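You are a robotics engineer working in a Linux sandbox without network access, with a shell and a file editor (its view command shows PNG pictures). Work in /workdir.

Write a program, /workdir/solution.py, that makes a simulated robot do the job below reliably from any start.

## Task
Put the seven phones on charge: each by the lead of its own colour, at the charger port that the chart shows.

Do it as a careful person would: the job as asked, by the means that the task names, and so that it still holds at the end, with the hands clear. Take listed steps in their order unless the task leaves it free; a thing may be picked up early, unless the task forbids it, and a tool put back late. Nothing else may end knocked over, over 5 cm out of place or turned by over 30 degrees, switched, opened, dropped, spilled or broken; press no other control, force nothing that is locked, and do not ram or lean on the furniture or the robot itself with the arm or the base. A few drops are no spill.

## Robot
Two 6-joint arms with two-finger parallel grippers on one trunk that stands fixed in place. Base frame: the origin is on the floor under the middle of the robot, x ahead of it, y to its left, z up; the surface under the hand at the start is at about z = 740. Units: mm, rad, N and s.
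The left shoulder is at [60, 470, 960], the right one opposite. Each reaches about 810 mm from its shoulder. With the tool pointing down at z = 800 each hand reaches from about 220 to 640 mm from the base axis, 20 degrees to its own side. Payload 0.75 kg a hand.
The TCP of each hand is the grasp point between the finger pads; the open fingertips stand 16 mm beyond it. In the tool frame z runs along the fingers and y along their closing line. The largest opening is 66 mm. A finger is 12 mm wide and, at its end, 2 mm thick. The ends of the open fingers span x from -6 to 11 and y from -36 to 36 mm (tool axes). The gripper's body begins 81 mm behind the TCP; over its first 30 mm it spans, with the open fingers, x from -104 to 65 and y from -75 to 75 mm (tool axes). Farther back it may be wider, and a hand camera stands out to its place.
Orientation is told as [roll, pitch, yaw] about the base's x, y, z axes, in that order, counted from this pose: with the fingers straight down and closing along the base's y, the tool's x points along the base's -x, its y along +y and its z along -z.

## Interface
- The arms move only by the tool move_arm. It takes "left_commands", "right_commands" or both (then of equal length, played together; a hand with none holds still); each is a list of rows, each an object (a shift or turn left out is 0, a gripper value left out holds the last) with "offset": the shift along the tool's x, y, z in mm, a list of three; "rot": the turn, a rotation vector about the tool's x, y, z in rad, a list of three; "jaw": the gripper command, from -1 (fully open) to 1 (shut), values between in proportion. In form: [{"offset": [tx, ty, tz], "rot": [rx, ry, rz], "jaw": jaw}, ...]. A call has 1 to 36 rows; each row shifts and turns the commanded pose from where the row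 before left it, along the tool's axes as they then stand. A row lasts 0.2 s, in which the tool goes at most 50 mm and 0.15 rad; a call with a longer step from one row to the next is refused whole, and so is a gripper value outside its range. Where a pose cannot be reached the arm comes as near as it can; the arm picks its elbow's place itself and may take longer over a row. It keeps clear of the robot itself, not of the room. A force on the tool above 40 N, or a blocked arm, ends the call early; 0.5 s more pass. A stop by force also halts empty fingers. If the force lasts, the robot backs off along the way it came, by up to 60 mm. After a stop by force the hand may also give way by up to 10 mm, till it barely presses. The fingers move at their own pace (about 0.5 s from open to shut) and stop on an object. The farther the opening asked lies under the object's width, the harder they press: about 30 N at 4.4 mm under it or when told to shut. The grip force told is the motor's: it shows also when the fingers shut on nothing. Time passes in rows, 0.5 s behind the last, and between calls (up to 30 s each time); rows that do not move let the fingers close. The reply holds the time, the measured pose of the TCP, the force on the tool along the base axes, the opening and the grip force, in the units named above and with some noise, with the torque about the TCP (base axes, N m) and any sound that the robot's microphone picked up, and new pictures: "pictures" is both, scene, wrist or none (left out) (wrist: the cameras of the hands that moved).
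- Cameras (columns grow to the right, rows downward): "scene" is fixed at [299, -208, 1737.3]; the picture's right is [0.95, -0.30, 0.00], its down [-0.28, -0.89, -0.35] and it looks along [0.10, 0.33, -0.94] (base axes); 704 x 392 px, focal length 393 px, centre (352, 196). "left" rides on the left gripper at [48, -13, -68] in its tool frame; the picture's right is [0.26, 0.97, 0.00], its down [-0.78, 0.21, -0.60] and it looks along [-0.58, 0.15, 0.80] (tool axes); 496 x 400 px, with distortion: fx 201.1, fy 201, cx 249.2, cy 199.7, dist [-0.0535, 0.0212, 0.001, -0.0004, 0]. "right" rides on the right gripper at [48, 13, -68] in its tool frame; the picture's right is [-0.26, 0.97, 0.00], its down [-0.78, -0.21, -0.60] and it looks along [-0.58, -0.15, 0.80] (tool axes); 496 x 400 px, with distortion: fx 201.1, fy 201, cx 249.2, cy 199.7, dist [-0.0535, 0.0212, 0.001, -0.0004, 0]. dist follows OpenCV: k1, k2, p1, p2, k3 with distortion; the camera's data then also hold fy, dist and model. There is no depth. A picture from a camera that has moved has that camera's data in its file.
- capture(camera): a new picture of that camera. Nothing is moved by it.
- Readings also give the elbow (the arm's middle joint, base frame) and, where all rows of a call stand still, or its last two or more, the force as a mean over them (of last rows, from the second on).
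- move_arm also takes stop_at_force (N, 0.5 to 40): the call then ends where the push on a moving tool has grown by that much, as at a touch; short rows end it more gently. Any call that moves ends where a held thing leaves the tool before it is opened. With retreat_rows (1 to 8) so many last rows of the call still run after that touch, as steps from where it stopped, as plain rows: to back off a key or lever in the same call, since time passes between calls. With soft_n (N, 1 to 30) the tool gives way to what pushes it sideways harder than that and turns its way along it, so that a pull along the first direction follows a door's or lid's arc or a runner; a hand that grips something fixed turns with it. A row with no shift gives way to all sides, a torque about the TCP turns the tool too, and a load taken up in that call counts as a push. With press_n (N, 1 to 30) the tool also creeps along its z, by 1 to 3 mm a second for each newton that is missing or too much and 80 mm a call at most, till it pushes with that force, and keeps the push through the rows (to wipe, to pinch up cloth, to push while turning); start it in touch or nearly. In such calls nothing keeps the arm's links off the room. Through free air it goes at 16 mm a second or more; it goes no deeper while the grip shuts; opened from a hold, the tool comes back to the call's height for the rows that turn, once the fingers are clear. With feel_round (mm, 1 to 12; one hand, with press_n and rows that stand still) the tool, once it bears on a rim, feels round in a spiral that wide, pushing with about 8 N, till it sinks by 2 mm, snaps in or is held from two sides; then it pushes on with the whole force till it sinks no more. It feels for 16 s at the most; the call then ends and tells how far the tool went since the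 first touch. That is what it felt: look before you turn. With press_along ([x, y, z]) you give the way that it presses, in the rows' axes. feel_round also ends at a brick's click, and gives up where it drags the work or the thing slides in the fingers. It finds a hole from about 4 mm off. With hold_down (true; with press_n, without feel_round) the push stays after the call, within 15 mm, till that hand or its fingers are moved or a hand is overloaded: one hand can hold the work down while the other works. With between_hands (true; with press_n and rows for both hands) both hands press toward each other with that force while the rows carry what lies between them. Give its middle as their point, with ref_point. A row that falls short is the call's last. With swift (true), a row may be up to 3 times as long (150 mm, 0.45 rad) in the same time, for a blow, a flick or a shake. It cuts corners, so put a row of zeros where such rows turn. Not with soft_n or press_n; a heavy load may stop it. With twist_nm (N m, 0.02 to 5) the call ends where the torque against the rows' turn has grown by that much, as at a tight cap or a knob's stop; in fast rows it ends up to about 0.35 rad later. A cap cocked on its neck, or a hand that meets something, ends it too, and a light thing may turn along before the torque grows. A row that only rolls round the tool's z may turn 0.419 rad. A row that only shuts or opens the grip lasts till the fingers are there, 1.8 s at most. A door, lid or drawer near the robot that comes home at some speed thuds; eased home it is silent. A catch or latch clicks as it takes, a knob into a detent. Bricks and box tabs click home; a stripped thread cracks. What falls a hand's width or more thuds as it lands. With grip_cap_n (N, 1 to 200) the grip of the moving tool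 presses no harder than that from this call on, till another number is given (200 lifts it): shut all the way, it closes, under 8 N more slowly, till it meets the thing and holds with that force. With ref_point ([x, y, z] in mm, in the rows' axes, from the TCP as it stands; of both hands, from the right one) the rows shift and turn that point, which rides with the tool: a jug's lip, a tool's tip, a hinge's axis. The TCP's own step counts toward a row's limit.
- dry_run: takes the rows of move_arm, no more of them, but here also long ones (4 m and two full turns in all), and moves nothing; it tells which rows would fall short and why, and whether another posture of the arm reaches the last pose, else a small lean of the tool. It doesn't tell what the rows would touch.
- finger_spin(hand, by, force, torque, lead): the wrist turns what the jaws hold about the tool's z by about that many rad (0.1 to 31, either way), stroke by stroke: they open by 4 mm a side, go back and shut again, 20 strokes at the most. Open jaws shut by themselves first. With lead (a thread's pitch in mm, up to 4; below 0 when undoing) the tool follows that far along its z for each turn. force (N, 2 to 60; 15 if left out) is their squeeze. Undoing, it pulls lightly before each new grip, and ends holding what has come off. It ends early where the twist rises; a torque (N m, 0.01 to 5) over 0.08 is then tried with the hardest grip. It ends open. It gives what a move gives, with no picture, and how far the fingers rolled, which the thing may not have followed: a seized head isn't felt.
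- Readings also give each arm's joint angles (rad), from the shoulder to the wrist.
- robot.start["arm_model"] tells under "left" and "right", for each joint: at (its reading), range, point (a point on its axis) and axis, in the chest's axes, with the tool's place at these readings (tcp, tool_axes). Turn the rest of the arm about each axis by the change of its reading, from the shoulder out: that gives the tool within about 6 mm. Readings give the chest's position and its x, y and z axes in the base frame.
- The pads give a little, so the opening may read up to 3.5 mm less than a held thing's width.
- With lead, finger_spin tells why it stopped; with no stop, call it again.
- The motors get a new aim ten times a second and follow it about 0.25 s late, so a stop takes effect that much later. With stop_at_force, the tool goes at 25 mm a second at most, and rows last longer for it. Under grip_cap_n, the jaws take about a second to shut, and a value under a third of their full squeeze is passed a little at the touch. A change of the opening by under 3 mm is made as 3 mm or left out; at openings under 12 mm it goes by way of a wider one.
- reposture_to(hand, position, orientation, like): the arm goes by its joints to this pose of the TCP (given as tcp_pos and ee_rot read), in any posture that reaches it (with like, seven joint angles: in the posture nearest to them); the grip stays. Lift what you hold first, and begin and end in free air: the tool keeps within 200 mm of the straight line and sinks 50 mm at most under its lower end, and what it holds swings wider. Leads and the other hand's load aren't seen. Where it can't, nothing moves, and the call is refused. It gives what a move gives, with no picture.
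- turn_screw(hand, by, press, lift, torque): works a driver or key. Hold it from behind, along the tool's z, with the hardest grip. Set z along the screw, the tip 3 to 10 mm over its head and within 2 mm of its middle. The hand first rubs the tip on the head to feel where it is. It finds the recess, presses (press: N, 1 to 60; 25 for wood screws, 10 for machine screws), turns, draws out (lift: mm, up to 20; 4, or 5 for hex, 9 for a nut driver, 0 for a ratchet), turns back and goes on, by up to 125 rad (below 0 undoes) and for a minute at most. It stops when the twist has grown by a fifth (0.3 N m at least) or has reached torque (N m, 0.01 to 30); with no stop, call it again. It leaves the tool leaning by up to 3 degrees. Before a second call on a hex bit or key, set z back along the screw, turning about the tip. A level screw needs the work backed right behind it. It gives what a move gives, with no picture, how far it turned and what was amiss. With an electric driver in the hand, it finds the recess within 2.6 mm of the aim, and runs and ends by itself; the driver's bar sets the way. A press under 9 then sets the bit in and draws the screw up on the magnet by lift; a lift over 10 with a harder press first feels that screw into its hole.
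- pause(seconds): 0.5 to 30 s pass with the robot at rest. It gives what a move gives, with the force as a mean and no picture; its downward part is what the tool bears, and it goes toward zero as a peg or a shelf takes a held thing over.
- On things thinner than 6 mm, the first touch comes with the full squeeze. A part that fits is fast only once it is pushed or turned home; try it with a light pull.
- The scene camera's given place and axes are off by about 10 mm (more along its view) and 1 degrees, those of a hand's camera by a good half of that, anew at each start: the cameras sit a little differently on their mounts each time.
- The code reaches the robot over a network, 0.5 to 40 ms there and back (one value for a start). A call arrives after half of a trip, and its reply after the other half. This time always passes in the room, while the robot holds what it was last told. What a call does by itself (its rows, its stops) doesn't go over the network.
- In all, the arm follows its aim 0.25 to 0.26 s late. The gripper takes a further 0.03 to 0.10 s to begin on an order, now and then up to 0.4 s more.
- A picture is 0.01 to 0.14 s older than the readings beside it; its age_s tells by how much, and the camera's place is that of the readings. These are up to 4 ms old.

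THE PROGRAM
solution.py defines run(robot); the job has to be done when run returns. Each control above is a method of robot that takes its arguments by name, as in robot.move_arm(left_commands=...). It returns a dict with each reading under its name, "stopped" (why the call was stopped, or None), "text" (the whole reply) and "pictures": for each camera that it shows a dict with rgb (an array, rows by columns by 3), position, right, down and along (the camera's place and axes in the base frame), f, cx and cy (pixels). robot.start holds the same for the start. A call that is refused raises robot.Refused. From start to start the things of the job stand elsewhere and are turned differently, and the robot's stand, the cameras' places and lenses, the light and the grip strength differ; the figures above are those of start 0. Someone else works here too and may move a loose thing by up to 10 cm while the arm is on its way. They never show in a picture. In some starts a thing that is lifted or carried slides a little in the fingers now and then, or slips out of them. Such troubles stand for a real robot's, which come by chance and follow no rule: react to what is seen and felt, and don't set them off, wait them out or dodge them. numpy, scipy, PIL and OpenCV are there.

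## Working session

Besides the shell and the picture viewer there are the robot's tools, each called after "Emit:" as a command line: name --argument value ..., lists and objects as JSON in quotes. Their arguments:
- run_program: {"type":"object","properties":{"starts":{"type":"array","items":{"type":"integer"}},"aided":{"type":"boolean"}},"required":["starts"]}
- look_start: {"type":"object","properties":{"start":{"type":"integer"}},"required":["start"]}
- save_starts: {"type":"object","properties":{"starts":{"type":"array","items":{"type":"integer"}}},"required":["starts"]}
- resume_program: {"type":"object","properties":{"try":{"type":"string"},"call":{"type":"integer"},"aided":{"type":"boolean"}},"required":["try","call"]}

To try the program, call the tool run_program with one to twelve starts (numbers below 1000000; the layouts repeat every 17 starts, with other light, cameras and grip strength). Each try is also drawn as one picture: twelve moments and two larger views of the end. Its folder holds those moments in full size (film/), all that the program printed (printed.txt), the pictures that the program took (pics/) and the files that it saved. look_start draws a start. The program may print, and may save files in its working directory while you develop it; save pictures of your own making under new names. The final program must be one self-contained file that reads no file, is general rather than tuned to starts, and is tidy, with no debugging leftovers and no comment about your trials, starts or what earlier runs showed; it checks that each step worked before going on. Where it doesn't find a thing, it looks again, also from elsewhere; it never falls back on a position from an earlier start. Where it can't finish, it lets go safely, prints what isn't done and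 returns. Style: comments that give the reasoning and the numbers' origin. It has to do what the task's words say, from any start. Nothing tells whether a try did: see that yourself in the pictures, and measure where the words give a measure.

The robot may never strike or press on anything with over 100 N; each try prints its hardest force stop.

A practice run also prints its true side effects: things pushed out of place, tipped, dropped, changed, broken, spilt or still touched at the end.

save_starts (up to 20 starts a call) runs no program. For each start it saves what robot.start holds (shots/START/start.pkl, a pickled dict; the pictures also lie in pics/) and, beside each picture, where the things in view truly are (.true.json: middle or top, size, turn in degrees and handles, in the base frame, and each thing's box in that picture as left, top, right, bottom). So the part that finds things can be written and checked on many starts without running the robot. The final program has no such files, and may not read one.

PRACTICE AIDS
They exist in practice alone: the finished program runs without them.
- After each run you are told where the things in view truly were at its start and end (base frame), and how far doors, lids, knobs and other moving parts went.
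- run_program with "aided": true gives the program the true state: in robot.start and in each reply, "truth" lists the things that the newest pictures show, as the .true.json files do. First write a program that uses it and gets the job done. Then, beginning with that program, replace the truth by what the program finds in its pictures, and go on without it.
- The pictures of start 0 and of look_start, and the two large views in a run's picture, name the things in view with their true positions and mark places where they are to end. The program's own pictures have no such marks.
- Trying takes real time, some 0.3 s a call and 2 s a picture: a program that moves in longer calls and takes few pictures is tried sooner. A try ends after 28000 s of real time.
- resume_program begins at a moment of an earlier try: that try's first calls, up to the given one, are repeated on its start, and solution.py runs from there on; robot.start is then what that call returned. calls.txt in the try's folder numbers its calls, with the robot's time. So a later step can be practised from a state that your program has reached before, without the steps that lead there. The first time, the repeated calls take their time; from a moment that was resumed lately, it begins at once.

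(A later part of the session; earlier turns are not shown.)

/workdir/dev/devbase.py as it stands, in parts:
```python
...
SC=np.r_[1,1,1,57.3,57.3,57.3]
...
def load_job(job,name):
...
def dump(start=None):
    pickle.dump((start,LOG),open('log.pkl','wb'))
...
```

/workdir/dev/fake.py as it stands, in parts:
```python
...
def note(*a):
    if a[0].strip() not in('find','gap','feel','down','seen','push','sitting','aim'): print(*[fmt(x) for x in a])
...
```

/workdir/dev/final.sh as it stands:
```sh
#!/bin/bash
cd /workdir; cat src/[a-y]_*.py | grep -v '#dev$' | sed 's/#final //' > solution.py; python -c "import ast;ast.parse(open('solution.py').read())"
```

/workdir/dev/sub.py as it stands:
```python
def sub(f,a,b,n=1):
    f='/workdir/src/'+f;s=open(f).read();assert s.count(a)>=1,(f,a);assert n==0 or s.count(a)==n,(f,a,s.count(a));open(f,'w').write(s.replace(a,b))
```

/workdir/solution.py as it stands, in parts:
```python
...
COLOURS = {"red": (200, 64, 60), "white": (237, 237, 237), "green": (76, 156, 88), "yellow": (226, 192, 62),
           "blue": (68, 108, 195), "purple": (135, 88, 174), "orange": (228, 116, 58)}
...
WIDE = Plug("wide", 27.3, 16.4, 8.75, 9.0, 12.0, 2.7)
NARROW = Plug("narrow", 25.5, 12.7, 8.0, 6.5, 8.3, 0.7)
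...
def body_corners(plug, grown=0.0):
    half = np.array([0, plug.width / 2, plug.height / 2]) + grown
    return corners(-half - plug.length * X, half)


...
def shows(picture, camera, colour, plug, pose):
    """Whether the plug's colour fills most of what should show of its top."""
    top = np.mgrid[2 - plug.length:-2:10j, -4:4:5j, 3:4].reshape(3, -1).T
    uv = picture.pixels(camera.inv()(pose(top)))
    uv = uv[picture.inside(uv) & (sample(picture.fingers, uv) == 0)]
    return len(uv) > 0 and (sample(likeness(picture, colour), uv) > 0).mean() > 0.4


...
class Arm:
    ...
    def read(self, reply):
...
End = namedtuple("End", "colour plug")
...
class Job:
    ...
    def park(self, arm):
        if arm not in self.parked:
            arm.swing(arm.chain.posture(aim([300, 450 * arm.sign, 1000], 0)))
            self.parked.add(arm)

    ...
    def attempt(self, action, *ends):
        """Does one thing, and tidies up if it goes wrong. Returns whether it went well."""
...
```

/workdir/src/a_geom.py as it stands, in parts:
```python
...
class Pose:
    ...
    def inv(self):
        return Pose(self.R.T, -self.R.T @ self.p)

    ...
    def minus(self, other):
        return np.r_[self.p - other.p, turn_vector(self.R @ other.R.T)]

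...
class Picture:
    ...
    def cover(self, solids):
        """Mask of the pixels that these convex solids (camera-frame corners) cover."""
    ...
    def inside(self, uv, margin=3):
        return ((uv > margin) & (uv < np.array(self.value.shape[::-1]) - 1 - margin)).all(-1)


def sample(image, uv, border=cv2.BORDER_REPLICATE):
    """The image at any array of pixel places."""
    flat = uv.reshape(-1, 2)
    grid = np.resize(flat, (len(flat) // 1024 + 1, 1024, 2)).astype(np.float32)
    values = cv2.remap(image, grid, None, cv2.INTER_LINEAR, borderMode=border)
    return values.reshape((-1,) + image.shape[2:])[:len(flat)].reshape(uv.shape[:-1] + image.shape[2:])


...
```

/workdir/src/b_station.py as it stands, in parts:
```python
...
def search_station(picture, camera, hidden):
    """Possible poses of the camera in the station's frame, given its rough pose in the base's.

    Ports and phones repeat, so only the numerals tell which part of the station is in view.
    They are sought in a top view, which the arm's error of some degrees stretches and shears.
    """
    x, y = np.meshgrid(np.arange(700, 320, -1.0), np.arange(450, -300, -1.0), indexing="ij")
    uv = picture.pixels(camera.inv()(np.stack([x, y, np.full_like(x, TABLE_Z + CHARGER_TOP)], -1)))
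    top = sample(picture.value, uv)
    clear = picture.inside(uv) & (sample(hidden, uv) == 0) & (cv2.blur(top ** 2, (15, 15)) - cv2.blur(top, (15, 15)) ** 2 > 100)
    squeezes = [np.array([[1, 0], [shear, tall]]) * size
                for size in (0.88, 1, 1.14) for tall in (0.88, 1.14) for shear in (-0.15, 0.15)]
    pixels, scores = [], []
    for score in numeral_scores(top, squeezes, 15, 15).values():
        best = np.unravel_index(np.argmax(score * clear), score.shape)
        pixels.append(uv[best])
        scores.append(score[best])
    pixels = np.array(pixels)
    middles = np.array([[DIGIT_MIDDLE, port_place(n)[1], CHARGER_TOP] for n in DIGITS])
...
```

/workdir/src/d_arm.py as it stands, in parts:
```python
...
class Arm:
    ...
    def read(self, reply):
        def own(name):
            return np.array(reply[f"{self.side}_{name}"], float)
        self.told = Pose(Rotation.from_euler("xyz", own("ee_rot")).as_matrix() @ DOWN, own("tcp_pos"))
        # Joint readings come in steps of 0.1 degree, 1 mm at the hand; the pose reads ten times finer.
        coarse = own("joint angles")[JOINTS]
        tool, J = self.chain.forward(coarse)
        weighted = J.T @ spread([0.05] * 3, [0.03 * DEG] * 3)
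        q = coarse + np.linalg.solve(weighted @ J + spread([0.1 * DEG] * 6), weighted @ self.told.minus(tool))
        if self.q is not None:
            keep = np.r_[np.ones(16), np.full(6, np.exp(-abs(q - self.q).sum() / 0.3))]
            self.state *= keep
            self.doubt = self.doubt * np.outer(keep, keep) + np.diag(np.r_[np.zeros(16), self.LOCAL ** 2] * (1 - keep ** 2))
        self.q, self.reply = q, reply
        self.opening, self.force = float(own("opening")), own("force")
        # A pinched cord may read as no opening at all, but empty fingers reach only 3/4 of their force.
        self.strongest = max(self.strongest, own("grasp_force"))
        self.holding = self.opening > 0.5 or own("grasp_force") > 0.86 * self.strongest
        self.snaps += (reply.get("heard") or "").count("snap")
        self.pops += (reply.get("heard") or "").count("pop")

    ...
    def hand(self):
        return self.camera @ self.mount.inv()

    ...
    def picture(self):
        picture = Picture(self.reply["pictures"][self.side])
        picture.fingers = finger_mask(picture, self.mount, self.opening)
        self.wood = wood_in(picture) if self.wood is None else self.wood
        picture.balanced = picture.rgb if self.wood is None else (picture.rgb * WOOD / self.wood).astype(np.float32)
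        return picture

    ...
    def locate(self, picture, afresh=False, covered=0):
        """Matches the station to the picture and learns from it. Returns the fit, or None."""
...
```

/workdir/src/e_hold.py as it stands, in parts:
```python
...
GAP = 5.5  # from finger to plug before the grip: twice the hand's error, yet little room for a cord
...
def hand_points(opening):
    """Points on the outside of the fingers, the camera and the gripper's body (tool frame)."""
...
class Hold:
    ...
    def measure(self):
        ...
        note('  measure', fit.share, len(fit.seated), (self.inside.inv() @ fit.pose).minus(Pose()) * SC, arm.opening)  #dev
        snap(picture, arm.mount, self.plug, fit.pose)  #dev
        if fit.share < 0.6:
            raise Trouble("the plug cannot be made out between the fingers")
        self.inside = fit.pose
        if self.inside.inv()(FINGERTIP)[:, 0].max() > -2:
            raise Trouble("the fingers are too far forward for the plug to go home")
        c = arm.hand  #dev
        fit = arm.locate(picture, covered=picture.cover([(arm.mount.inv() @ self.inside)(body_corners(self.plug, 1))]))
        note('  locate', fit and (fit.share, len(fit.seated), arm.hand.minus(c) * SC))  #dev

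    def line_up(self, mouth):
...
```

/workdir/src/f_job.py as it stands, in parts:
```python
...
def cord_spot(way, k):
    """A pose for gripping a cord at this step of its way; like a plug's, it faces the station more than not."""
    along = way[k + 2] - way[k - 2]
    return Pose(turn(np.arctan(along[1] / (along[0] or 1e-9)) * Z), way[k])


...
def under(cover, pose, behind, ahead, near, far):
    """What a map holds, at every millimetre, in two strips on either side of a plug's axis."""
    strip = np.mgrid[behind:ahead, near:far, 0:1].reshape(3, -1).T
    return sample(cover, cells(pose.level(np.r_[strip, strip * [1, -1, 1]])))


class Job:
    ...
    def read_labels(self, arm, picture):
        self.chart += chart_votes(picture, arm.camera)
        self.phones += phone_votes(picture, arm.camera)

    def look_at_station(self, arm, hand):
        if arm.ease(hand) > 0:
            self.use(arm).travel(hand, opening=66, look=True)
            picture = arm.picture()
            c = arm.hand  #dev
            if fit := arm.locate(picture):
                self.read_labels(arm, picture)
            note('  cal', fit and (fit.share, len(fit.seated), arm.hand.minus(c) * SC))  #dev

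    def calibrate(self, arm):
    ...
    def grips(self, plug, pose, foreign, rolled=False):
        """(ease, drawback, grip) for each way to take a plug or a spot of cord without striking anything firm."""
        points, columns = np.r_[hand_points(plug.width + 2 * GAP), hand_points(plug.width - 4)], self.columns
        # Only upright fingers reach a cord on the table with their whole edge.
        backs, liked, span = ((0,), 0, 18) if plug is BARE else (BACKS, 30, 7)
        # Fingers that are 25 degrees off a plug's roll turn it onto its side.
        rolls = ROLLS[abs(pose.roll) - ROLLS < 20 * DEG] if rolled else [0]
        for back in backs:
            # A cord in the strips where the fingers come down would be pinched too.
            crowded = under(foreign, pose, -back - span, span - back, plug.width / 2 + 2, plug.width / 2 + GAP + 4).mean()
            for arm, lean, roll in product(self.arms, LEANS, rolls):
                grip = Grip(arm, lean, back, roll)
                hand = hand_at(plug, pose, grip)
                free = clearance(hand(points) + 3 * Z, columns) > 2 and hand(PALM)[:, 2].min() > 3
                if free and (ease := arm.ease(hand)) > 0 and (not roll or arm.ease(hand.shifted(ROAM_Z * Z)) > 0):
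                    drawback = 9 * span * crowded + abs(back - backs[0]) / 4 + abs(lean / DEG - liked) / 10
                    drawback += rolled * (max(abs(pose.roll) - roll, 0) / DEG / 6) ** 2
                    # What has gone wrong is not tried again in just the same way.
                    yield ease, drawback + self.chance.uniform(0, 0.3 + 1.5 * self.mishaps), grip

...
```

```bash
cd /workdir && sed -n 480,983p src/f_job.py
```

```text
        plug, arm = end.plug, grip.arm
        if grip.roll:  # from close up, one of the fingers would hide it
            arm.go(hand_at(plug, pose, grip).shifted(16 * Z))
        else:
            pose = self.take_aim(end, pose, grip, 16)
        hand = hand_at(plug, pose, grip)
        # In a rolled hand, the lower finger meets the table this much early while it is open.
        early = GAP * abs(hand.R[2, 1])
        # A finger that lands on a neighbour may yet fit in closer to the plug.
        left, right = under(self.foreign(end, pose), pose, -grip.back - 7, 7 - grip.back,
                            plug.width / 2 + 3, plug.width / 2 + GAP + 4).reshape(2, -1).sum(1)
        for aside in (0, 3, 4.5):
            beside = hand.shifted(np.copysign(aside, right - left) * hand.R[:, 1] + early * Z)
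            if aside:
                note('  SIDESTEP', aside, left, right)  #dev
                arm.go(beside.shifted(18 * Z))
            if arm.descend(beside):
                break
        if early:
            # Kept lightly on the table, that finger slides in under the plug's raised edge.
            arm.nudge(-2 * early * Z)
            arm.grip(plug.width + 3)
            note('  scoop', arm.hand.minus(hand) * SC, arm.force)  #dev
        self.shut(end, pose, grip)
        if not self.hold.lie:
            self.doubted += 2 * [(end, middle_of(end, pose))]
            self.let_go()
            raise Trouble("the fingers shut on something else than the plug alone")

    def pick_cord(self, colour, pose, grip):
        arm, hand = self.use(grip.arm), hand_at(BARE, pose, grip)
        # A kinked cord stands off the table and is easily missed, so after a miss the fingers open wider.
        others = np.max([cover for other, cover in self.leads.items() if other != colour], 0)
        roomy = under(others, pose, -20, 20, 0, 28).max() < 0.5 and clearance(hand(hand_points(55)), self.columns) > 2
        arm.travel(hand.shifted(ROAM_Z * Z), opening=40 if self.mishaps and roomy else BARE.width + 2 * GAP)
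        arm.go(hand.shifted(45 * Z), look=True)
        picture = arm.picture()
        arm.locate(picture)
        # Seen from right above, a cord shows in its true place even where it does not touch the table.
        strip = np.moveaxis(np.mgrid[-8:5:2, -15:16, 0:1][..., 0], 0, -1)
        like = sample(likeness(picture, colour), picture.pixels(arm.camera.inv()(pose(strip)))).mean(0)
        k = np.argmax(np.convolve(like + 1, [0.2] * 5, "same") - abs(strip[0, :, 1]) / 30)
        note('  cord', k - 15, like[k])  #dev
        if like[k] < -0.3:
            raise Trouble(f"the {colour} cord is not where it was seen")
        pose = pose @ Pose(p=strip[0, k] * Y)
        arm.go(hand_at(BARE, pose, grip).shifted(16 * Z))
        arm.descend(hand_at(BARE, pose, grip))
        self.shut(End(colour, BARE), pose, grip)
        # The pads press a cord to 2 mm or less.
        if not arm.holding or arm.opening > 4.2:
            raise Trouble(f"the fingers did not shut on the {colour} cord alone")

    def grip_seated(self, end):
        """The best grip on a plug in its mouth."""
        self.seated.remove(end)  # or it would stand in its own way
        grip = self.direct_grip(end, Pose(p=self.mouths[end]))
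        self.seated.add(end)
        if grip is None:
            raise Trouble("no hand can take it")
        return grip

    def pick_seated(self, end, grip):
        """Comes down on a plug in its mouth by the way that it went in."""
        arm, pose, aside = self.use(grip.arm), Pose(p=self.mouths[end] - 0.6 * X), self.detour(end) * Y
        hand = hand_at(end.plug, pose, grip)
        arm.travel(hand.shifted(aside + ROAM_Z * Z), opening=end.plug.width + 2 * GAP)
        for shift in (aside + 45 * Z, aside + 15 * Z, 15 * Z):
            arm.go(hand.shifted(shift), look=True)
            arm.locate(arm.picture())
        arm.descend(hand)
        self.shut(end, pose, grip)

    def press_home(self, end):
        """A plug that a cord has tugged at may have left its latch unheard; if not, a push does no harm."""
        self.pick_seated(end, self.grip_seated(end))
        if self.hold.lie == "flat":
            self.hold.push(self.mouths[end], 8)
        self.let_go()

    def shut(self, end, pose, grip):
        grip.arm.grip(0)
        note('  shut', grip.arm.opening, grip.arm.reply[grip.arm.side + '_grasp_force'], grip.arm.hand.minus(hand_at(end.plug, pose, grip)) * SC)  #dev
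        self.hold = Hold(end, grip, pose)

    def let_go(self):
        if self.hold.home:
            self.seated.add(self.hold.end)
            self.seen[self.hold.end] = Pose(p=self.mouths[self.hold.end])
            self.mishaps = 0
        arm, plug, self.hold = self.hold.arm, self.hold.plug, None
        arm.grip(plug.width + 2 * GAP)
        arm.nudge(-45 * arm.hand.R[:, 2], pace=15)
        arm.rise()

    def tipping_place(self, near):
        """A plug that stands on its side falls flat if it is let go leaning by more than 30 degrees."""
        hold = self.hold
        hold.grip = hold.grip._replace(roll=42 * DEG)
        for roll in np.tile(self.chance.permutation([-1, 1]), 2) * hold.grip.roll:
            # How far a twisted cord rolls it back depends on the way that the cord runs, so that is varied.
            ahead, aside, heading = self.mishaps * self.chance.uniform(-1, 1, 3) * [15, 40, 20 * DEG]
            turned = turn(heading * Z) @ turn(roll * X)
            if place := self.free_place(hold.end, hold.grip, near + [ahead, aside, 0], turned):
                return place
        return None

    def put_down(self, place):
        hold = self.hold
        if hold.askew:
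            place = self.tipping_place(place.p) or place
        # A low carry disturbs other leads least, but the loops of plugged ones stand off the table.
        way = np.linspace(hold.tip, place.p, 30)
        loops = cv2.dilate(self.foreign(hold.end), np.ones((31, 31)))
        height = CARRY_Z if sample(loops, cells(way)).max() > 0.6 or clearance(way, self.columns) < 15 else 22
        hold.lift(self.columns, height)
        note('  lay', hold.lie, height, place.p, place.heading / DEG, place.roll / DEG)  #dev
        hold.lay_down(place, height)
        self.seen[hold.end] = place.level
        self.let_go()

    def shift(self, end, pose):
        """Lays a plug that is in the way, turned away or on the other hand's side where it can be taken."""
        options = sorted(self.grips(end.plug, pose, self.foreign(end, pose)), key=lambda o: o[1] - min(o[0], 14))
        for _, _, grip in options[:12]:
            if place := self.free_place(end, grip, pose.p):
                # Cords may have moved since that part of the table was last seen.
                self.overlook(place.p * [1, 1, 0], 200)
                place = self.free_place(end, grip, pose.p) or place
                note('  shift', grip.arm.side, grip.lean / DEG, grip.back)  #dev
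                self.pick(end, self.approach(end, pose, grip), grip)
                self.drags[end] = 0
                return self.put_down(place)
        self.drag(end, pose)

    def drag_options(self, end, pose, way):
        """(cost, plug or bare cord, where to take it, where to leave it, grip, where the plug then lies)"""
        foreign = self.foreign(end, pose, way)
        at_fingers, at_plug = cv2.blur(foreign, (11, 11)), cv2.blur(foreign, (17, 23))
        lies, holds = middle_of(end, pose), [(end.plug, pose, 0.0)]
        for k in range(2, len(way) - 2, 2):
            holds.append((BARE, cord_spot(way, k), np.linalg.norm(way[0] - lies) + 5 * k))
        lengths = np.repeat([40, 60, 85, 115], 13)
        steps, parts = lengths[:, None] * np.tile(COMPASS[6:19], (4, 1)), np.linspace(0, 1, 30)[:, None]
        for plug, start, trailing in holds:
            spot = start(-plug.length / 2 * X)
            # The plug follows like a trailer, once the slack is taken up.
            pulled = np.linalg.norm(spot + steps - lies, axis=1) - trailing
            ends_up = lies + unit(spot + steps - lies) * pulled[:, None]
            # A cord that the fingers meet is pushed for all the rest of their way.
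            ploughed = (sample(at_fingers, cells(spot + parts[..., None] * steps)) * (1 - parts)).mean(0) * lengths ** 2
            costs = (ploughed / 40 + 60 * sample(at_plug, cells(ends_up)) + 2 * self.snared(end, ends_up)
                     + (lengths + trailing) / 60 + 2 * (plug is BARE) + 30 * (pulled < 30))
            for other in self.seated.intersection(ends_of(end.colour)):
                # Neither draw the cord taut to the plugged end, nor pinch that end's strand as well.
                costs += 30 * (np.linalg.norm(spot + steps - self.mouths[other], axis=1) + trailing > CORD)
                strands = under(self.leads[end.colour], start, -10, 10, 0.5, 7).mean() / 0.29
                costs += 15 * (plug is BARE) * max(strands - 1.2, 0)
            for ease, drawback, grip in self.grips(plug, start, foreign):
                for k in np.argsort(costs)[:15]:
                    goal = Pose(p=(spot + steps[k] + plug.length / 2 * X) * [1, 1, 0] + plug.height / 2 * Z)
                    yield costs[k] + drawback - min(ease, 8) / 2, plug, start, goal, grip, ends_up[k]

    def drag(self, end, pose):
        """Slides a plug into the open, by its body or its cord; what is not lifted hooks nothing."""
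        self.drags[end] += 1
        options = sorted(self.drag_options(end, pose, self.follow_cord(end, pose)), key=lambda option: option[0])
        for cost, plug, start, goal, grip, ends_up in options[:300]:
            arm, hand = grip.arm, hand_at(plug, goal, grip)
            if arm.ease(hand) > 0 and clearance(hand(hand_points(plug.width + 2 * GAP)), self.columns) > 2:
                break
        else:
            raise Trouble("neither it nor its cord lies where a hand can take it")
        note('  drag', cost, plug.name, start.p, start.heading / DEG, goal.p, ends_up, arm.side, grip.lean / DEG, grip.back)  #dev
        if plug is BARE:
            self.pick_cord(end.colour, start, grip)
        else:
            self.pick(end, self.approach(end, start, grip), grip)
        arm.nudge(6 * Z)
        # The joints' friction reads as up to 15 N; much more than that means that something is snagged.
        arm.go(hand.shifted(5 * Z), pace=5, stop_at_force=25)
        self.seen[end] = Pose(p=ends_up + end.plug.length / 2 * X)
        self.let_go()

    def laying(self, arm, length, facing):
        """The hand's way for laying out the current lead, of which this length hangs from the fingers.

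        facing: how the fingers are to face, counted from the direction in which the hanging end comes to lie.
        """
        colour, (x, y, _) = self.current, np.moveaxis(TABLE, -1, 0)
        # It must stay on the table and out of the plugged leads' loops; lying on loose ones is the lesser evil.
        ground = 30.0 * ((x < TABLE_EDGE) | (x > -15) | (y < -410) | (y > 450))
        for other in COLOURS.keys() - {colour}:
            ground += 20 * (self.leads[other] > 0.5)
            if not self.loose(other):
                ground = np.maximum(ground, 12 * self.snare(other, End(colour, WIDE), TABLE))
        plugs = np.mgrid[length - 95:length - 20:5, -50:51:5, 0:1].reshape(3, -1).T
        cord = np.mgrid[-10:length - 95:5, -40:41:5, 0:1].reshape(3, -1).T
        # Close to the robot's stand a leaning hand cannot come down on a plug.
        ground, for_plugs = np.float32([ground, ground + 15 * (x < -235)])
        goal = np.mean(self.course(colour)[2:]) + self.mishaps * self.chance.uniform(-60, 60)

        def cost(place):
            return (sample(for_plugs, cells(place(plugs))).mean() + sample(ground, cells(place(cord))).mean() / 2
                    + abs(place.heading) + abs(place(0.8 * length * X)[1] - goal) / 150)

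        places = [Pose(turn(heading * DEG * Z), spot) for heading in range(-90, 91, 15)
                  for spot in np.mgrid[-265:-204:15, -400:441:20, 0:1].reshape(3, -1).T]
        for place in sorted(places, key=cost):
            if cost(place) > 12:
                break
            way = [hand_at(BARE, place @ Pose(turn(facing * Z), ahead * length * X), Grip(arm, 0, 0))
                   .shifted(height * length * Z) for ahead, height in LAYING]
            if all(arm.ease(hand) > 2 for hand in way):
                note('  laying', arm.side, length, place.p, place.heading / DEG, cost(place))  #dev
                return way
        raise Trouble(f"there is no room to lay the {colour} lead down afresh")

    def lay_out(self, way):
        arm = self.hold.arm
        for end in ends_of(self.hold.end.colour):
            self.seen.pop(end, None)
        arm.travel(way[0], pace=15)
        for hand in way[1:]:
            arm.go(hand, pace=8)
        self.let_go()

    def middle_grips(self, ways, middles):
        """(cost, where to take the cord, grip, steps from its middle)"""
        for way, middle in zip(ways, middles):
            foreign = self.foreign(End(self.current, BARE), None, way)
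            for k in range(max(middle - 18, 2), len(way) - 2, 2):
                start = cord_spot(way, k)
                crossed = under(foreign, start, -25, 25, 0, 4).mean()
                for ease, drawback, grip in self.grips(BARE, start, foreign):
                    if not grip.lean and grip.arm.ease(hand_at(BARE, start, grip).shifted(150 * Z)) > 0:
                        yield drawback + 150 * crossed - min(ease, 8) / 2 + abs(k - middle) / 3, start, grip, abs(k - middle)

    def relay(self):
        """Takes the current lead up by its middle, which draws it out from under others, and lays it on top.

        The cord remembers the U that it first lay in, so it comes down in that shape with both plugs flat.
        """
        ways = self.trace_lead(self.current) if self.lying(self.current) else []
        options = list(self.middle_grips(ways, [MIDDLE] * 2))
        if not options:
            ways = [self.stray_cord(self.current)]
            options = list(self.middle_grips(ways, [len(ways[0]) // 2]))
        if not options:
            raise Trouble(f"the middle of the {self.current} lead is out of reach")
        _, start, grip, off = min(options, key=lambda option: option[0])
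        note('  relay', self.current, _, start.p, start.heading / DEG, off, grip.arm.side)  #dev
        # The inside of the bend has to face the plugs again, or the cord would be twisted.
        inside = start.inv()(np.vstack(ways).mean(0))[1]
        way = self.laying(grip.arm, 5 * (MIDDLE + off) + 10, -np.copysign(90 * DEG, inside))
        self.pick_cord(self.current, start, grip)
        grip.arm.nudge(150 * Z, pace=12)
        self.lay_out(way)
        if off < 12:
            self.untidy.discard(self.current)

    def draw_out(self, end):
        """Unplugs the one end of a tangled lead, and pulls it out far enough for its middle to lie free."""
        grip = self.grip_seated(end)
        way = self.laying(grip.arm, 330, np.pi)
        self.pick_seated(end, grip)
        self.hold.check()
        self.hold.pull()
        self.seated.remove(end)
        grip.arm.nudge(self.detour(end) * Y)
        self.hold.lift(self.columns, 150)
        self.lay_out([hand.shifted(3 * Z) for hand in way])

    def detour(self, end):
        """A phone's cord hangs across the port below it and curves toward its own; go round the other side."""
        for colour, plug in self.seated:
            phone, port = (self.mouths[End(colour, kind)][1] for kind in (NARROW, WIDE))
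            if plug is NARROW and end.plug is WIDE and abs(phone - self.mouths[end][1]) < 20:
                # Half a plug, a finger and half a cord make 12 mm; as much again is to spare.
                return phone + np.copysign(24, phone - port) - self.mouths[end][1]
        return 0.0

    def connect(self, end):
        """One go at getting the plug home, or at least to a better place."""
        pose = sticking = self.sitting(end)[1] if end in self.unlatched else None
        self.unlatched.discard(end)
        if not sticking:
            pose = self.find(end)
            if self.drags[end] < 2 and self.hemmed(end, pose):
                return self.drag(end, pose)
        grip = self.direct_grip(end, pose)
        if grip is None:
            return self.shift(end, pose)
        pose = self.approach(end, pose, grip)
        if abs(pose.roll) > 15 * DEG and (rolled := self.direct_grip(end, pose, rolled=True)):
            grip.arm.rise()
            pose, grip = self.approach(end, pose, rolled), rolled
        self.pick(end, pose, grip)
        self.drags[end] = 0
        self.hold.check()
        if sticking:
            self.hold.pull()
        self.hold.lift(self.columns)
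        self.hold.check()
        self.seen[end] = Pose(p=self.mouths[end] - 40 * X)
        self.hold.insert(self.mouths[end], self.detour(end))
        self.let_go()

    def recover(self):
        """Lays down what is held, rather than dropping it, and takes the hand out of the way."""
        hold = self.hold
        try:
            if hold and not hold.home and hold.arm.holding and (hold.tip[2] > 14 or hold.askew):
                if hold.plug is BARE:
                    hold.arm.nudge((6 - hold.tip[2]) * Z)
                elif place := self.free_place(hold.end, hold.grip, hold.tip):
                    self.put_down(place)
        except Exception as trouble:
            print(f"While laying the plug down, {trouble}.")
        try:
            if self.hold:
                self.let_go()
            for arm in set(self.arms) - self.parked:
                arm.rise()
        except Trouble as trouble:
            print(f"While drawing back, {trouble}.")

    # ---- choosing what comes next

    def loose(self, colour):
        return [end for end in ends_of(colour) if end not in self.seated]

    def course(self, colour):
        """Along the station: where this lead's wide and narrow plug lie, and where they go."""
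        goals = [self.mouths[end][1] for end in ends_of(colour)]
        return [self.seen[end].p[1] if end in self.seen else goal for end, goal in zip(ends_of(colour), goals)] + goals

    def swapping(self, colour):
        """Whether the ends have to swap sides, going by the way that they face."""
        wide, narrow = (self.seen.get(end, Pose(p=self.mouths[end])) for end in ends_of(colour))
        left = sum(turn(pose.heading * Z) @ Y for pose in (wide, narrow))
        _, _, port, phone = self.course(colour)
        return (wide.p - narrow.p) @ left * (port - phone) < 0

    def sequence(self, colour):
        """The order of a lead's two ends."""
        wide, narrow, port, phone = self.course(colour)
        # Where the ends have to swap sides the wide one goes first, or its cord would press the phone's
        # cord against the ports. Otherwise the first is the one that leaves the other farther aside.
        wide_first = self.swapping(colour) or (port - narrow - wide + phone) * (port - phone) > 0
        return ends_of(colour)[::1 if wide_first != (colour in self.turned_about) else -1]

    def snare(self, colour, end, places):
        """From 0 to 1: how surely a lead, once plugged in, covers a plug whose middle lies at these places."""
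        _, _, port, phone = self.course(colour)
        if end.colour == colour:
            first = self.sequence(colour)[0]
            return (end != first) * np.clip((42 - abs(places[..., 1] - self.mouths[first][1])) / 15, 0, 1)
        # The springy cord settles in a loop 145 mm long, or in a curl at 115 mm where its ends have
        # swapped sides. Either ends in a bend of 30 mm radius that leans toward the phone's side.
        reach = 115 if self.swapping(colour) else 145
        bend = port + np.copysign(65, phone - port) + (phone - port) / 4
        hull = np.array([[50, port, 0], [-55, port, 0], [50, phone, 0], [30 - reach, bend, 0]]) @ COMPASS.T
        outside = (places @ COMPASS.T - (hull + [[5], [5], [0], [30]]).max(0)).max(-1)
        return np.clip((35 - outside) / 20, 0, 1)

    def trailed(self, end, places):
        """Where a plug's middle gets to when its lead's other end is plugged in."""
        first = self.sequence(end.colour)[0]
        if end == first or first in self.seated:
            return places
        # The cord's spring pushes it up to the charger, unless it lies well to one side.
        drawn = abs(places[..., 1:2] - self.mouths[first][1]) < 75
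        return places + drawn * np.maximum(-38 - places[..., :1], 0) * X

    def snared(self, end, places):
        """The same for all leads; those whose turn is yet to come may well come after this plug's."""
        total, trailed = 0, self.trailed(end, places)
        for colour in COLOURS:
            sure = len(self.loose(colour)) < 2 or colour in (self.current, end.colour)
            weight = 1 if sure else 0.2 * (end.colour != self.current)
            total += weight * np.maximum(self.snare(colour, end, places), 0.6 * self.snare(colour, end, trailed))
        return total

    def covering(self, colour, end):
        """From 0 to 1: how near to this plug the other lead crosses or touches the plug's own."""
        if min(abs(y - self.seen[end].p[1]) for y in self.course(colour)[:2]) > 150:
            return 0.0  # too far off; what shows of its colour here is a blend of others
        zone = np.mgrid[-140:6:2, -14:15:2, 0:1].T
        near = np.clip((zone[..., 0] + 140) / 100, 0, 1)
        found = sample(self.leads[colour], cells(self.seen[end](zone))) > 0.5
        return np.sort(near * found, None)[-8:].mean()

    def hindrance(self, first, later):
        """How much trouble it makes to plug in one lead while another still lies on the table."""
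        wide, narrow, port, phone = self.course(first)
        cost = 0.3 * (abs(phone - self.course(later)[2]) < 20)  # its cord would hang over the other's port
        cost += 4 * ((first, later) in self.beneath)  # it would have to be drawn out first
        for end in self.seen.keys() - self.seated:
            middle = middle_of(end, self.seen[end])
            if end.colour == first:
                cost += 2 * self.covering(later, end) * ((later, first) not in self.beneath)
            elif end.colour == later:
                swept = (middle[1] - (wide + narrow) / 2) * (middle[1] - (port + phone) / 2) < 0
                snared = max(self.snare(first, end, place) for place in (middle, self.trailed(end, middle)))
                cost += (2.5 if end in self.pinned else 1.5) * snared + 0.35 * swept
        return cost

    def order(self, colours):
        """The order in which these leads get least in each other's way."""
        cost = {pair: self.hindrance(*pair) for pair in permutations(colours, 2)}
        order = min(permutations(colours), key=lambda order: sum(cost[pair] for pair in combinations(order, 2)))
        note('order', *order, sum(cost[pair] for pair in combinations(order, 2)), [(a[0] + b[0], round(float(cost[a, b]), 1)) for a, b in combinations(order, 2) if cost[a, b] > 0.5])  #dev
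        return order

    def in_the_way(self, end):
        """Whether a loose plug would be covered once the current lead, or its first end, is plugged in."""
        middle = middle_of(end, self.seen[end])
        if end.colour != self.current:
            return self.snare(self.current, end, middle) > 0.5
        if len(self.loose(end.colour)) < 2 or end == self.sequence(end.colour)[0]:
            return False
        plugged = [colour for colour in COLOURS if colour == end.colour or len(self.loose(colour)) < 2]
        trailed = self.trailed(end, middle)
        return max(self.snare(colour, end, trailed) - (colour != end.colour) * self.snare(colour, end, middle)
                   for colour in plugged) > 0.5

    def clear(self, end):
        pose = self.find(end)
        if self.in_the_way(end):
            (self.drag if self.hemmed(end, pose) else self.shift)(end, pose)

    def make_room(self):
        """Moves plugs that are in the way: the outer ones first, and the lead's own last."""
        middle = np.mean(self.course(self.current)[2:])
        # A plug whose cord runs under another would be wound round that one; it is drawn out later.
        movable = [end for colour in COLOURS if colour == self.current or colour not in self.untidy
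                   for end in self.lying(colour) if end not in self.pinned]
        for end in sorted(movable, key=lambda end: (end.colour == self.current, -abs(self.seen[end].p[1] - middle))):
            for _ in range(2):
                if self.in_the_way(end):
                    save_job(self); note('===== room', end.colour, end.plug.name)  #dev
                    self.attempt(self.clear, end)
                    overview(self, self.seen[end].p[1], 'room ' + end.colour + ' ' + end.plug.name)  #dev

    def attempt(self, action, *ends):
        """Does one thing, and tidies up if it goes wrong. Returns whether it went well."""
        try:
            action(*ends)
            return True
        except Exception as trouble:  # whatever it was, the hand must not be left as it is
            note('TROUBLE', trouble if isinstance(trouble, Trouble) else 'BUG ' + __import__('traceback').format_exc())  #dev
            print("".join(f"The {plug.name} {colour} plug: " for colour, plug in ends) + f"{trouble}.")
            self.mishaps = min(self.mishaps + 1, 3)
            self.recover()
            return False

    def plug_in(self):
        """Both ends go in one after the other, before other leads can bury the second."""
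        self.make_room()
        for end in self.sequence(self.current):
            failures = 0
            for _ in range(9):
                self.attempt(self.audit)
                if end in self.seated or failures > 4 or failures and end in self.lost:
                    break
                save_job(self); note('=====', end.colour, end.plug.name, time.process_time())  #dev
                failures += not self.attempt(self.connect, end)
            overview(self, self.mouths[end][1] * .5, end.colour + ' ' + end.plug.name)  #dev
            if end not in self.seated:
                self.untidy.add(self.current)
                self.turned_about ^= {self.current}
                return False
        self.untidy.discard(self.current)
        return True

    def prepare(self):
        for arm in self.arms[::-1]:
            self.calibrate(arm)
        self.read_chart()

    def work(self):
        failures, relays = Counter(), Counter()
        while max(arm.reply["clock"] for arm in self.arms) < PATIENCE:
            save_job(self); note('===== survey', time.process_time())  #dev
            self.attempt(self.audit)
            self.attempt(self.survey if any(map(self.loose, COLOURS)) else self.review)
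            waiting = [colour for colour in COLOURS if self.loose(colour)]
            if not waiting:
                return
            if CALL[0] > CAP: return  #dev
            # A lead that gives trouble is seen to before others come to lie on it; after three goes it waits.
            if self.current not in waiting or failures[self.current] % 3 == 0:
                least = min(failures[colour] for colour in waiting)
                self.current = self.order([colour for colour in waiting if failures[colour] == least])[0]
            colour = self.current
            if relays[colour] < 4 and (colour in self.untidy or self.pinned.intersection(ends_of(colour))):
                relays[colour] += 1
                seated = self.seated.intersection(ends_of(colour))
                save_job(self); note('===== relay', colour, 'out' if seated else 'x')  #dev
                failures[colour] += not (self.attempt(self.draw_out, *seated) if seated else self.attempt(self.relay))
            else:
                relays[colour] = 0
                failures[colour] += not self.plug_in()
```

```bash
cd /workdir && awk 'length>120 {print FILENAME": "FNR": "length}' solution.py; awk 'length>110' solution.py | wc -l; grep -n "note\|snap(\|dev\|overview\|save_job\|open(\|truth" solution.py; head -12 src/a_geom.py; python - <<'E'
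import ast,re,collections
src=open('solution.py').read()
t=ast.parse(src)
names=collections.Counter(re.findall(r'[A-Za-z_][A-Za-z_0-9]*',src))
for n in ast.walk(t):
    if isinstance(n,(ast.FunctionDef,ast.ClassDef)) and names[n.name]<2: print('unused def',n.name)
    if isinstance(n,ast.alias) and names[n.asname or n.name]<2: print('unused import',n.name)
for n in t.body:
    if isinstance(n,ast.Assign):
        for x in ast.walk(n):
            if isinstance(x,ast.Name) and isinstance(x.ctx,ast.Store) and names[x.id]<2: print('unused const',x.id)
for f in ast.walk(t):
    if isinstance(f,ast.FunctionDef):
        st={x.id for x in ast.walk(f) if isinstance(x,ast.Name) and isinstance(x.ctx,ast.Store)}|{a.arg for a in f.args.args}
        ld={x.id for x in ast.walk(f) if isinstance(x,ast.Name) and isinstance(x.ctx,ast.Load)}
        for v in st-ld-{'self','_'}: print('unused local',f.name,v)
attrs=collections.Counter(x.attr for x in ast.walk(t) if isinstance(x,ast.Attribute) and isinstance(x.ctx,ast.Load))
for x in ast.walk(t):
    if isinstance(x,ast.Attribute) and isinstance(x.ctx,ast.Store) and not attrs[x.attr]: print('unused attr',x.attr)
import builtins
glob={n.name for n in t.body if isinstance(n,(ast.FunctionDef,ast.ClassDef))}|{x.id for n in t.body if isinstance(n,ast.Assign) for x in ast.walk(n) if isinstance(x,ast.Name) and isinstance(x.ctx,ast.Store)}|{(a.asname or a.name) for n in t.body if isinstance(n,(ast.Import,ast.ImportFrom)) for a in n.names}
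def tops(body):
    for n in body:
        if isinstance(n,ast.FunctionDef): yield n
        if isinstance(n,ast.ClassDef): yield from tops(n.body)
for f in tops(t.body):
    st={x.id for x in ast.walk(f) if isinstance(x,ast.Name) and isinstance(x.ctx,ast.Store)}|{a.arg for a in ast.walk(f) if isinstance(a,ast.arg)}|{x.name for x in ast.walk(f) if isinstance(x,(ast.FunctionDef,ast.ExceptHandler))}
    for x in ast.walk(f):
        if isinstance(x,ast.Name) and isinstance(x.ctx,ast.Load) and x.id not in st|glob and not hasattr(builtins,x.id): print('undefined',f.name,x.id)
E
```

```text
solution.py: 356: 128
solution.py: 869: 124
solution.py: 1654: 122
solution.py: 1965: 125
56
74:    """Information matrix of independent errors with these standard deviations."""
1484:        """The lead's way from each loose plug on to beyond its middle; notes what lies on it."""
from collections import Counter, namedtuple
from itertools import combinations, permutations, product

import cv2
import numpy as np
from scipy.spatial.transform import Rotation

X, Y, Z = np.eye(3)
DEG = np.pi / 180
CLIPPED = 248  # grain takes a channel that is at its limit of 255 down to this


unused def run
unused def __matmul__
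unused def __call__
unused local usable _edges
unused local usable _camera
unused local look_at_station fit
unused local drag cost
```

```bash
cd /workdir && cat dev/sub.py && python - <<'E'
exec(open('dev/sub.py').read())
sub('a_geom.py','from collections import Counter, namedtuple\n','''"""Puts seven phones on charge, each by the lead of its colour at the port that the chart shows.

The arms' readings are off by degrees, while a mouth forgives about a millimetre. So each hand camera
keeps matching the charger and the rack, and all moves are made in that station's frame:

1. Calibrate both hands on the station; read the chart and the colours of the phones.
2. Map the leads, and choose the order in which they get least in each other's way.
3. For each plug: free it if need be, grip it, measure it between the fingers, and push until it latches.
4. Look at every mouth once more, redo what has come out, and park the hands.

Units are mm, rad, N and s.
"""
from collections import Counter, namedtuple
''')
sub('b_station.py','''    clear = picture.inside(uv) & (sample(hidden, uv) == 0) & (cv2.blur(top ** 2, (15, 15)) - cv2.blur(top, (15, 15)) ** 2 > 100)
''','''    contrast = cv2.blur(top ** 2, (15, 15)) - cv2.blur(top, (15, 15)) ** 2 > 100
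    clear = picture.inside(uv) & (sample(hidden, uv) == 0) & contrast
''')
sub('d_arm.py','''            self.doubt = self.doubt * np.outer(keep, keep) + np.diag(np.r_[np.zeros(16), self.LOCAL ** 2] * (1 - keep ** 2))
''','''            fresh = np.r_[np.zeros(16), self.LOCAL ** 2] * (1 - keep ** 2)
            self.doubt = self.doubt * np.outer(keep, keep) + np.diag(fresh)
''')
sub('f_job.py','''            crowded = under(foreign, pose, -back - span, span - back, plug.width / 2 + 2, plug.width / 2 + GAP + 4).mean()
''','''            crowded = under(foreign, pose, -back - span, span - back, flank + 2, flank + GAP + 4).mean()
''')
sub('f_job.py','''        points, columns = np.r_[hand_points(plug.width + 2 * GAP), hand_points(plug.width - 4)], self.columns
''','''        points = np.r_[hand_points(plug.width + 2 * GAP), hand_points(plug.width - 4)]
        columns, flank = self.columns, plug.width / 2
''')
sub('f_job.py','''                start = cord_spot(way, k)
                crossed = under(foreign, start, -25, 25, 0, 4).mean()
''','''                start, off = cord_spot(way, k), abs(k - middle)
                crossed = under(foreign, start, -25, 25, 0, 4).mean()
''')
sub('f_job.py','''min(ease, 8) / 2 + abs(k - middle) / 3, start, grip, abs(k - middle)''','''min(ease, 8) / 2 + off / 3, start, grip, off''')
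sub('f_job.py','''            if fit := arm.locate(picture):
                self.read_labels(arm, picture)
            note('  cal', fit and (fit.share, len(fit.seated), arm.hand.minus(c) * SC))  #dev
''','''            if arm.locate(picture):
                self.read_labels(arm, picture)
            note('  cal', arm.hand.minus(c) * SC)  #dev
''')
sub('f_job.py','''        for cost, plug, start, goal, grip, ends_up in options[:300]:''','''        for _, plug, start, goal, grip, ends_up in options[:300]:''')
sub('f_job.py','''note('  drag', cost, plug.name''','''note('  drag', _, plug.name''')
sub('e_hold.py','''        fit = arm.locate(picture, covered=picture.cover([(arm.mount.inv() @ self.inside)(body_corners(self.plug, 1))]))
        note('  locate', fit and (fit.share, len(fit.seated), arm.hand.minus(c) * SC))  #dev
''','''        arm.locate(picture, covered=picture.cover([(arm.mount.inv() @ self.inside)(body_corners(self.plug, 1))]))
        note('  locate', arm.hand.minus(c) * SC)  #dev
''')
E
dev/mk.sh && timeout 500 python dev/fake2.py 033_125:32 yellow 2>&1 | tail -8; dev/final.sh; awk 'length>120 {print FILENAME": "FNR": "length}' solution.py; tail -22 solution.py; md5sum solution.py
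```

```text
def sub(f,a,b,n=1):
    f='/workdir/src/'+f;s=open(f).read();assert s.count(a)>=1,(f,a);assert n==0 or s.count(a)==n,(f,a,s.count(a));open(f,'w').write(s.replace(a,b))
  laying left 320 [-250.  300.    0.] -60.00 1.07
  cord -9 0.47
  down 11 [-0.17 -0.11 11.02 -0.06  0.02 -0.04] [ 5.1 -3.3 -1.2]
  down 7.50 [-0.19 -0.15  7.51 -0.08  0.05 -0.07] [ 5.1 -3.3 -1.2]
  down 4 [-0.21 -0.19  4.   -0.1   0.08 -0.09] [ 5.1 -3.3 -1.2]
  down 0.70 [-0.22 -0.21  0.68 -0.13  0.1  -0.11] [ 5.1 -3.3 -1.2]
  shut 2 0.10 [-0.22 -0.21  0.68 -0.13  0.1  -0.11]
True 3.024231195449829
            colour = self.current
            if relays[colour] < 4 and (colour in self.untidy or self.pinned.intersection(ends_of(colour))):
                relays[colour] += 1
                seated = self.seated.intersection(ends_of(colour))
                failures[colour] += not (self.attempt(self.draw_out, *seated) if seated else self.attempt(self.relay))
            else:
                relays[colour] = 0
                failures[colour] += not self.plug_in()


def run(robot):
    job = Job(robot)
    if job.attempt(job.prepare) or job.attempt(job.prepare):
        job.attempt(job.work) or job.attempt(job.work)
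    for arm in job.arms:
        try:
            job.park(arm)
        except Trouble as trouble:
            print(f"While parking, {trouble}.")
    left = [f"the {plug.name} {colour} plug" for colour in COLOURS for plug in (WIDE, NARROW)
            if End(colour, plug) not in job.seated]
    print("Not plugged in: " + ", ".join(left) + "." if left else "All seven phones are on charge.")
4dd74d9486de8656e8831d451bd93e15  solution.py
```

```bash
cd /workdir && cat > src/g_run.py <<'E'


def run(robot):
    robot = Spy(robot)  #dev
    job = Job(robot)
    if RESUME: load_job(job, RESUME)  #dev
    # Either stage gets a second go if it breaks off.
    prepared = job.attempt(job.prepare) or job.attempt(job.prepare)  #final-only
    prepared = RESUME or job.attempt(job.prepare) or job.attempt(job.prepare)  #dev
    if prepared and not job.attempt(job.work):
        job.attempt(job.work)
    dump(robot.start)  #dev
    for arm in job.arms:
        try:
            job.park(arm)
        except Trouble as trouble:
            print(f"While parking, {trouble}.")
    undone = [f"the {plug.name} {colour} plug" for colour in COLOURS for plug in (WIDE, NARROW)
              if End(colour, plug) not in job.seated]
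    print("Not plugged in: " + ", ".join(undone) + "." if undone else "All seven phones are on charge.")
E
sed -i 's/^    prepared = job.attempt(job.prepare) or job.attempt(job.prepare)  #final-only/    #final prepared = job.attempt(job.prepare) or job.attempt(job.prepare)/' src/g_run.py
dev/final.sh; tail -16 solution.py; cp -r src old/src_040; cp solution.py old/solution_final_040.py
```

```text
def run(robot):
    job = Job(robot)
    # Either stage gets a second go if it breaks off.
    prepared = job.attempt(job.prepare) or job.attempt(job.prepare)
    if prepared and not job.attempt(job.work):
        job.attempt(job.work)
    for arm in job.arms:
        try:
            job.park(arm)
        except Trouble as trouble:
            print(f"While parking, {trouble}.")
    undone = [f"the {plug.name} {colour} plug" for colour in COLOURS for plug in (WIDE, NARROW)
              if End(colour, plug) not in job.seated]
    print("Not plugged in: " + ", ".join(undone) + "." if undone else "All seven phones are on charge.")
```

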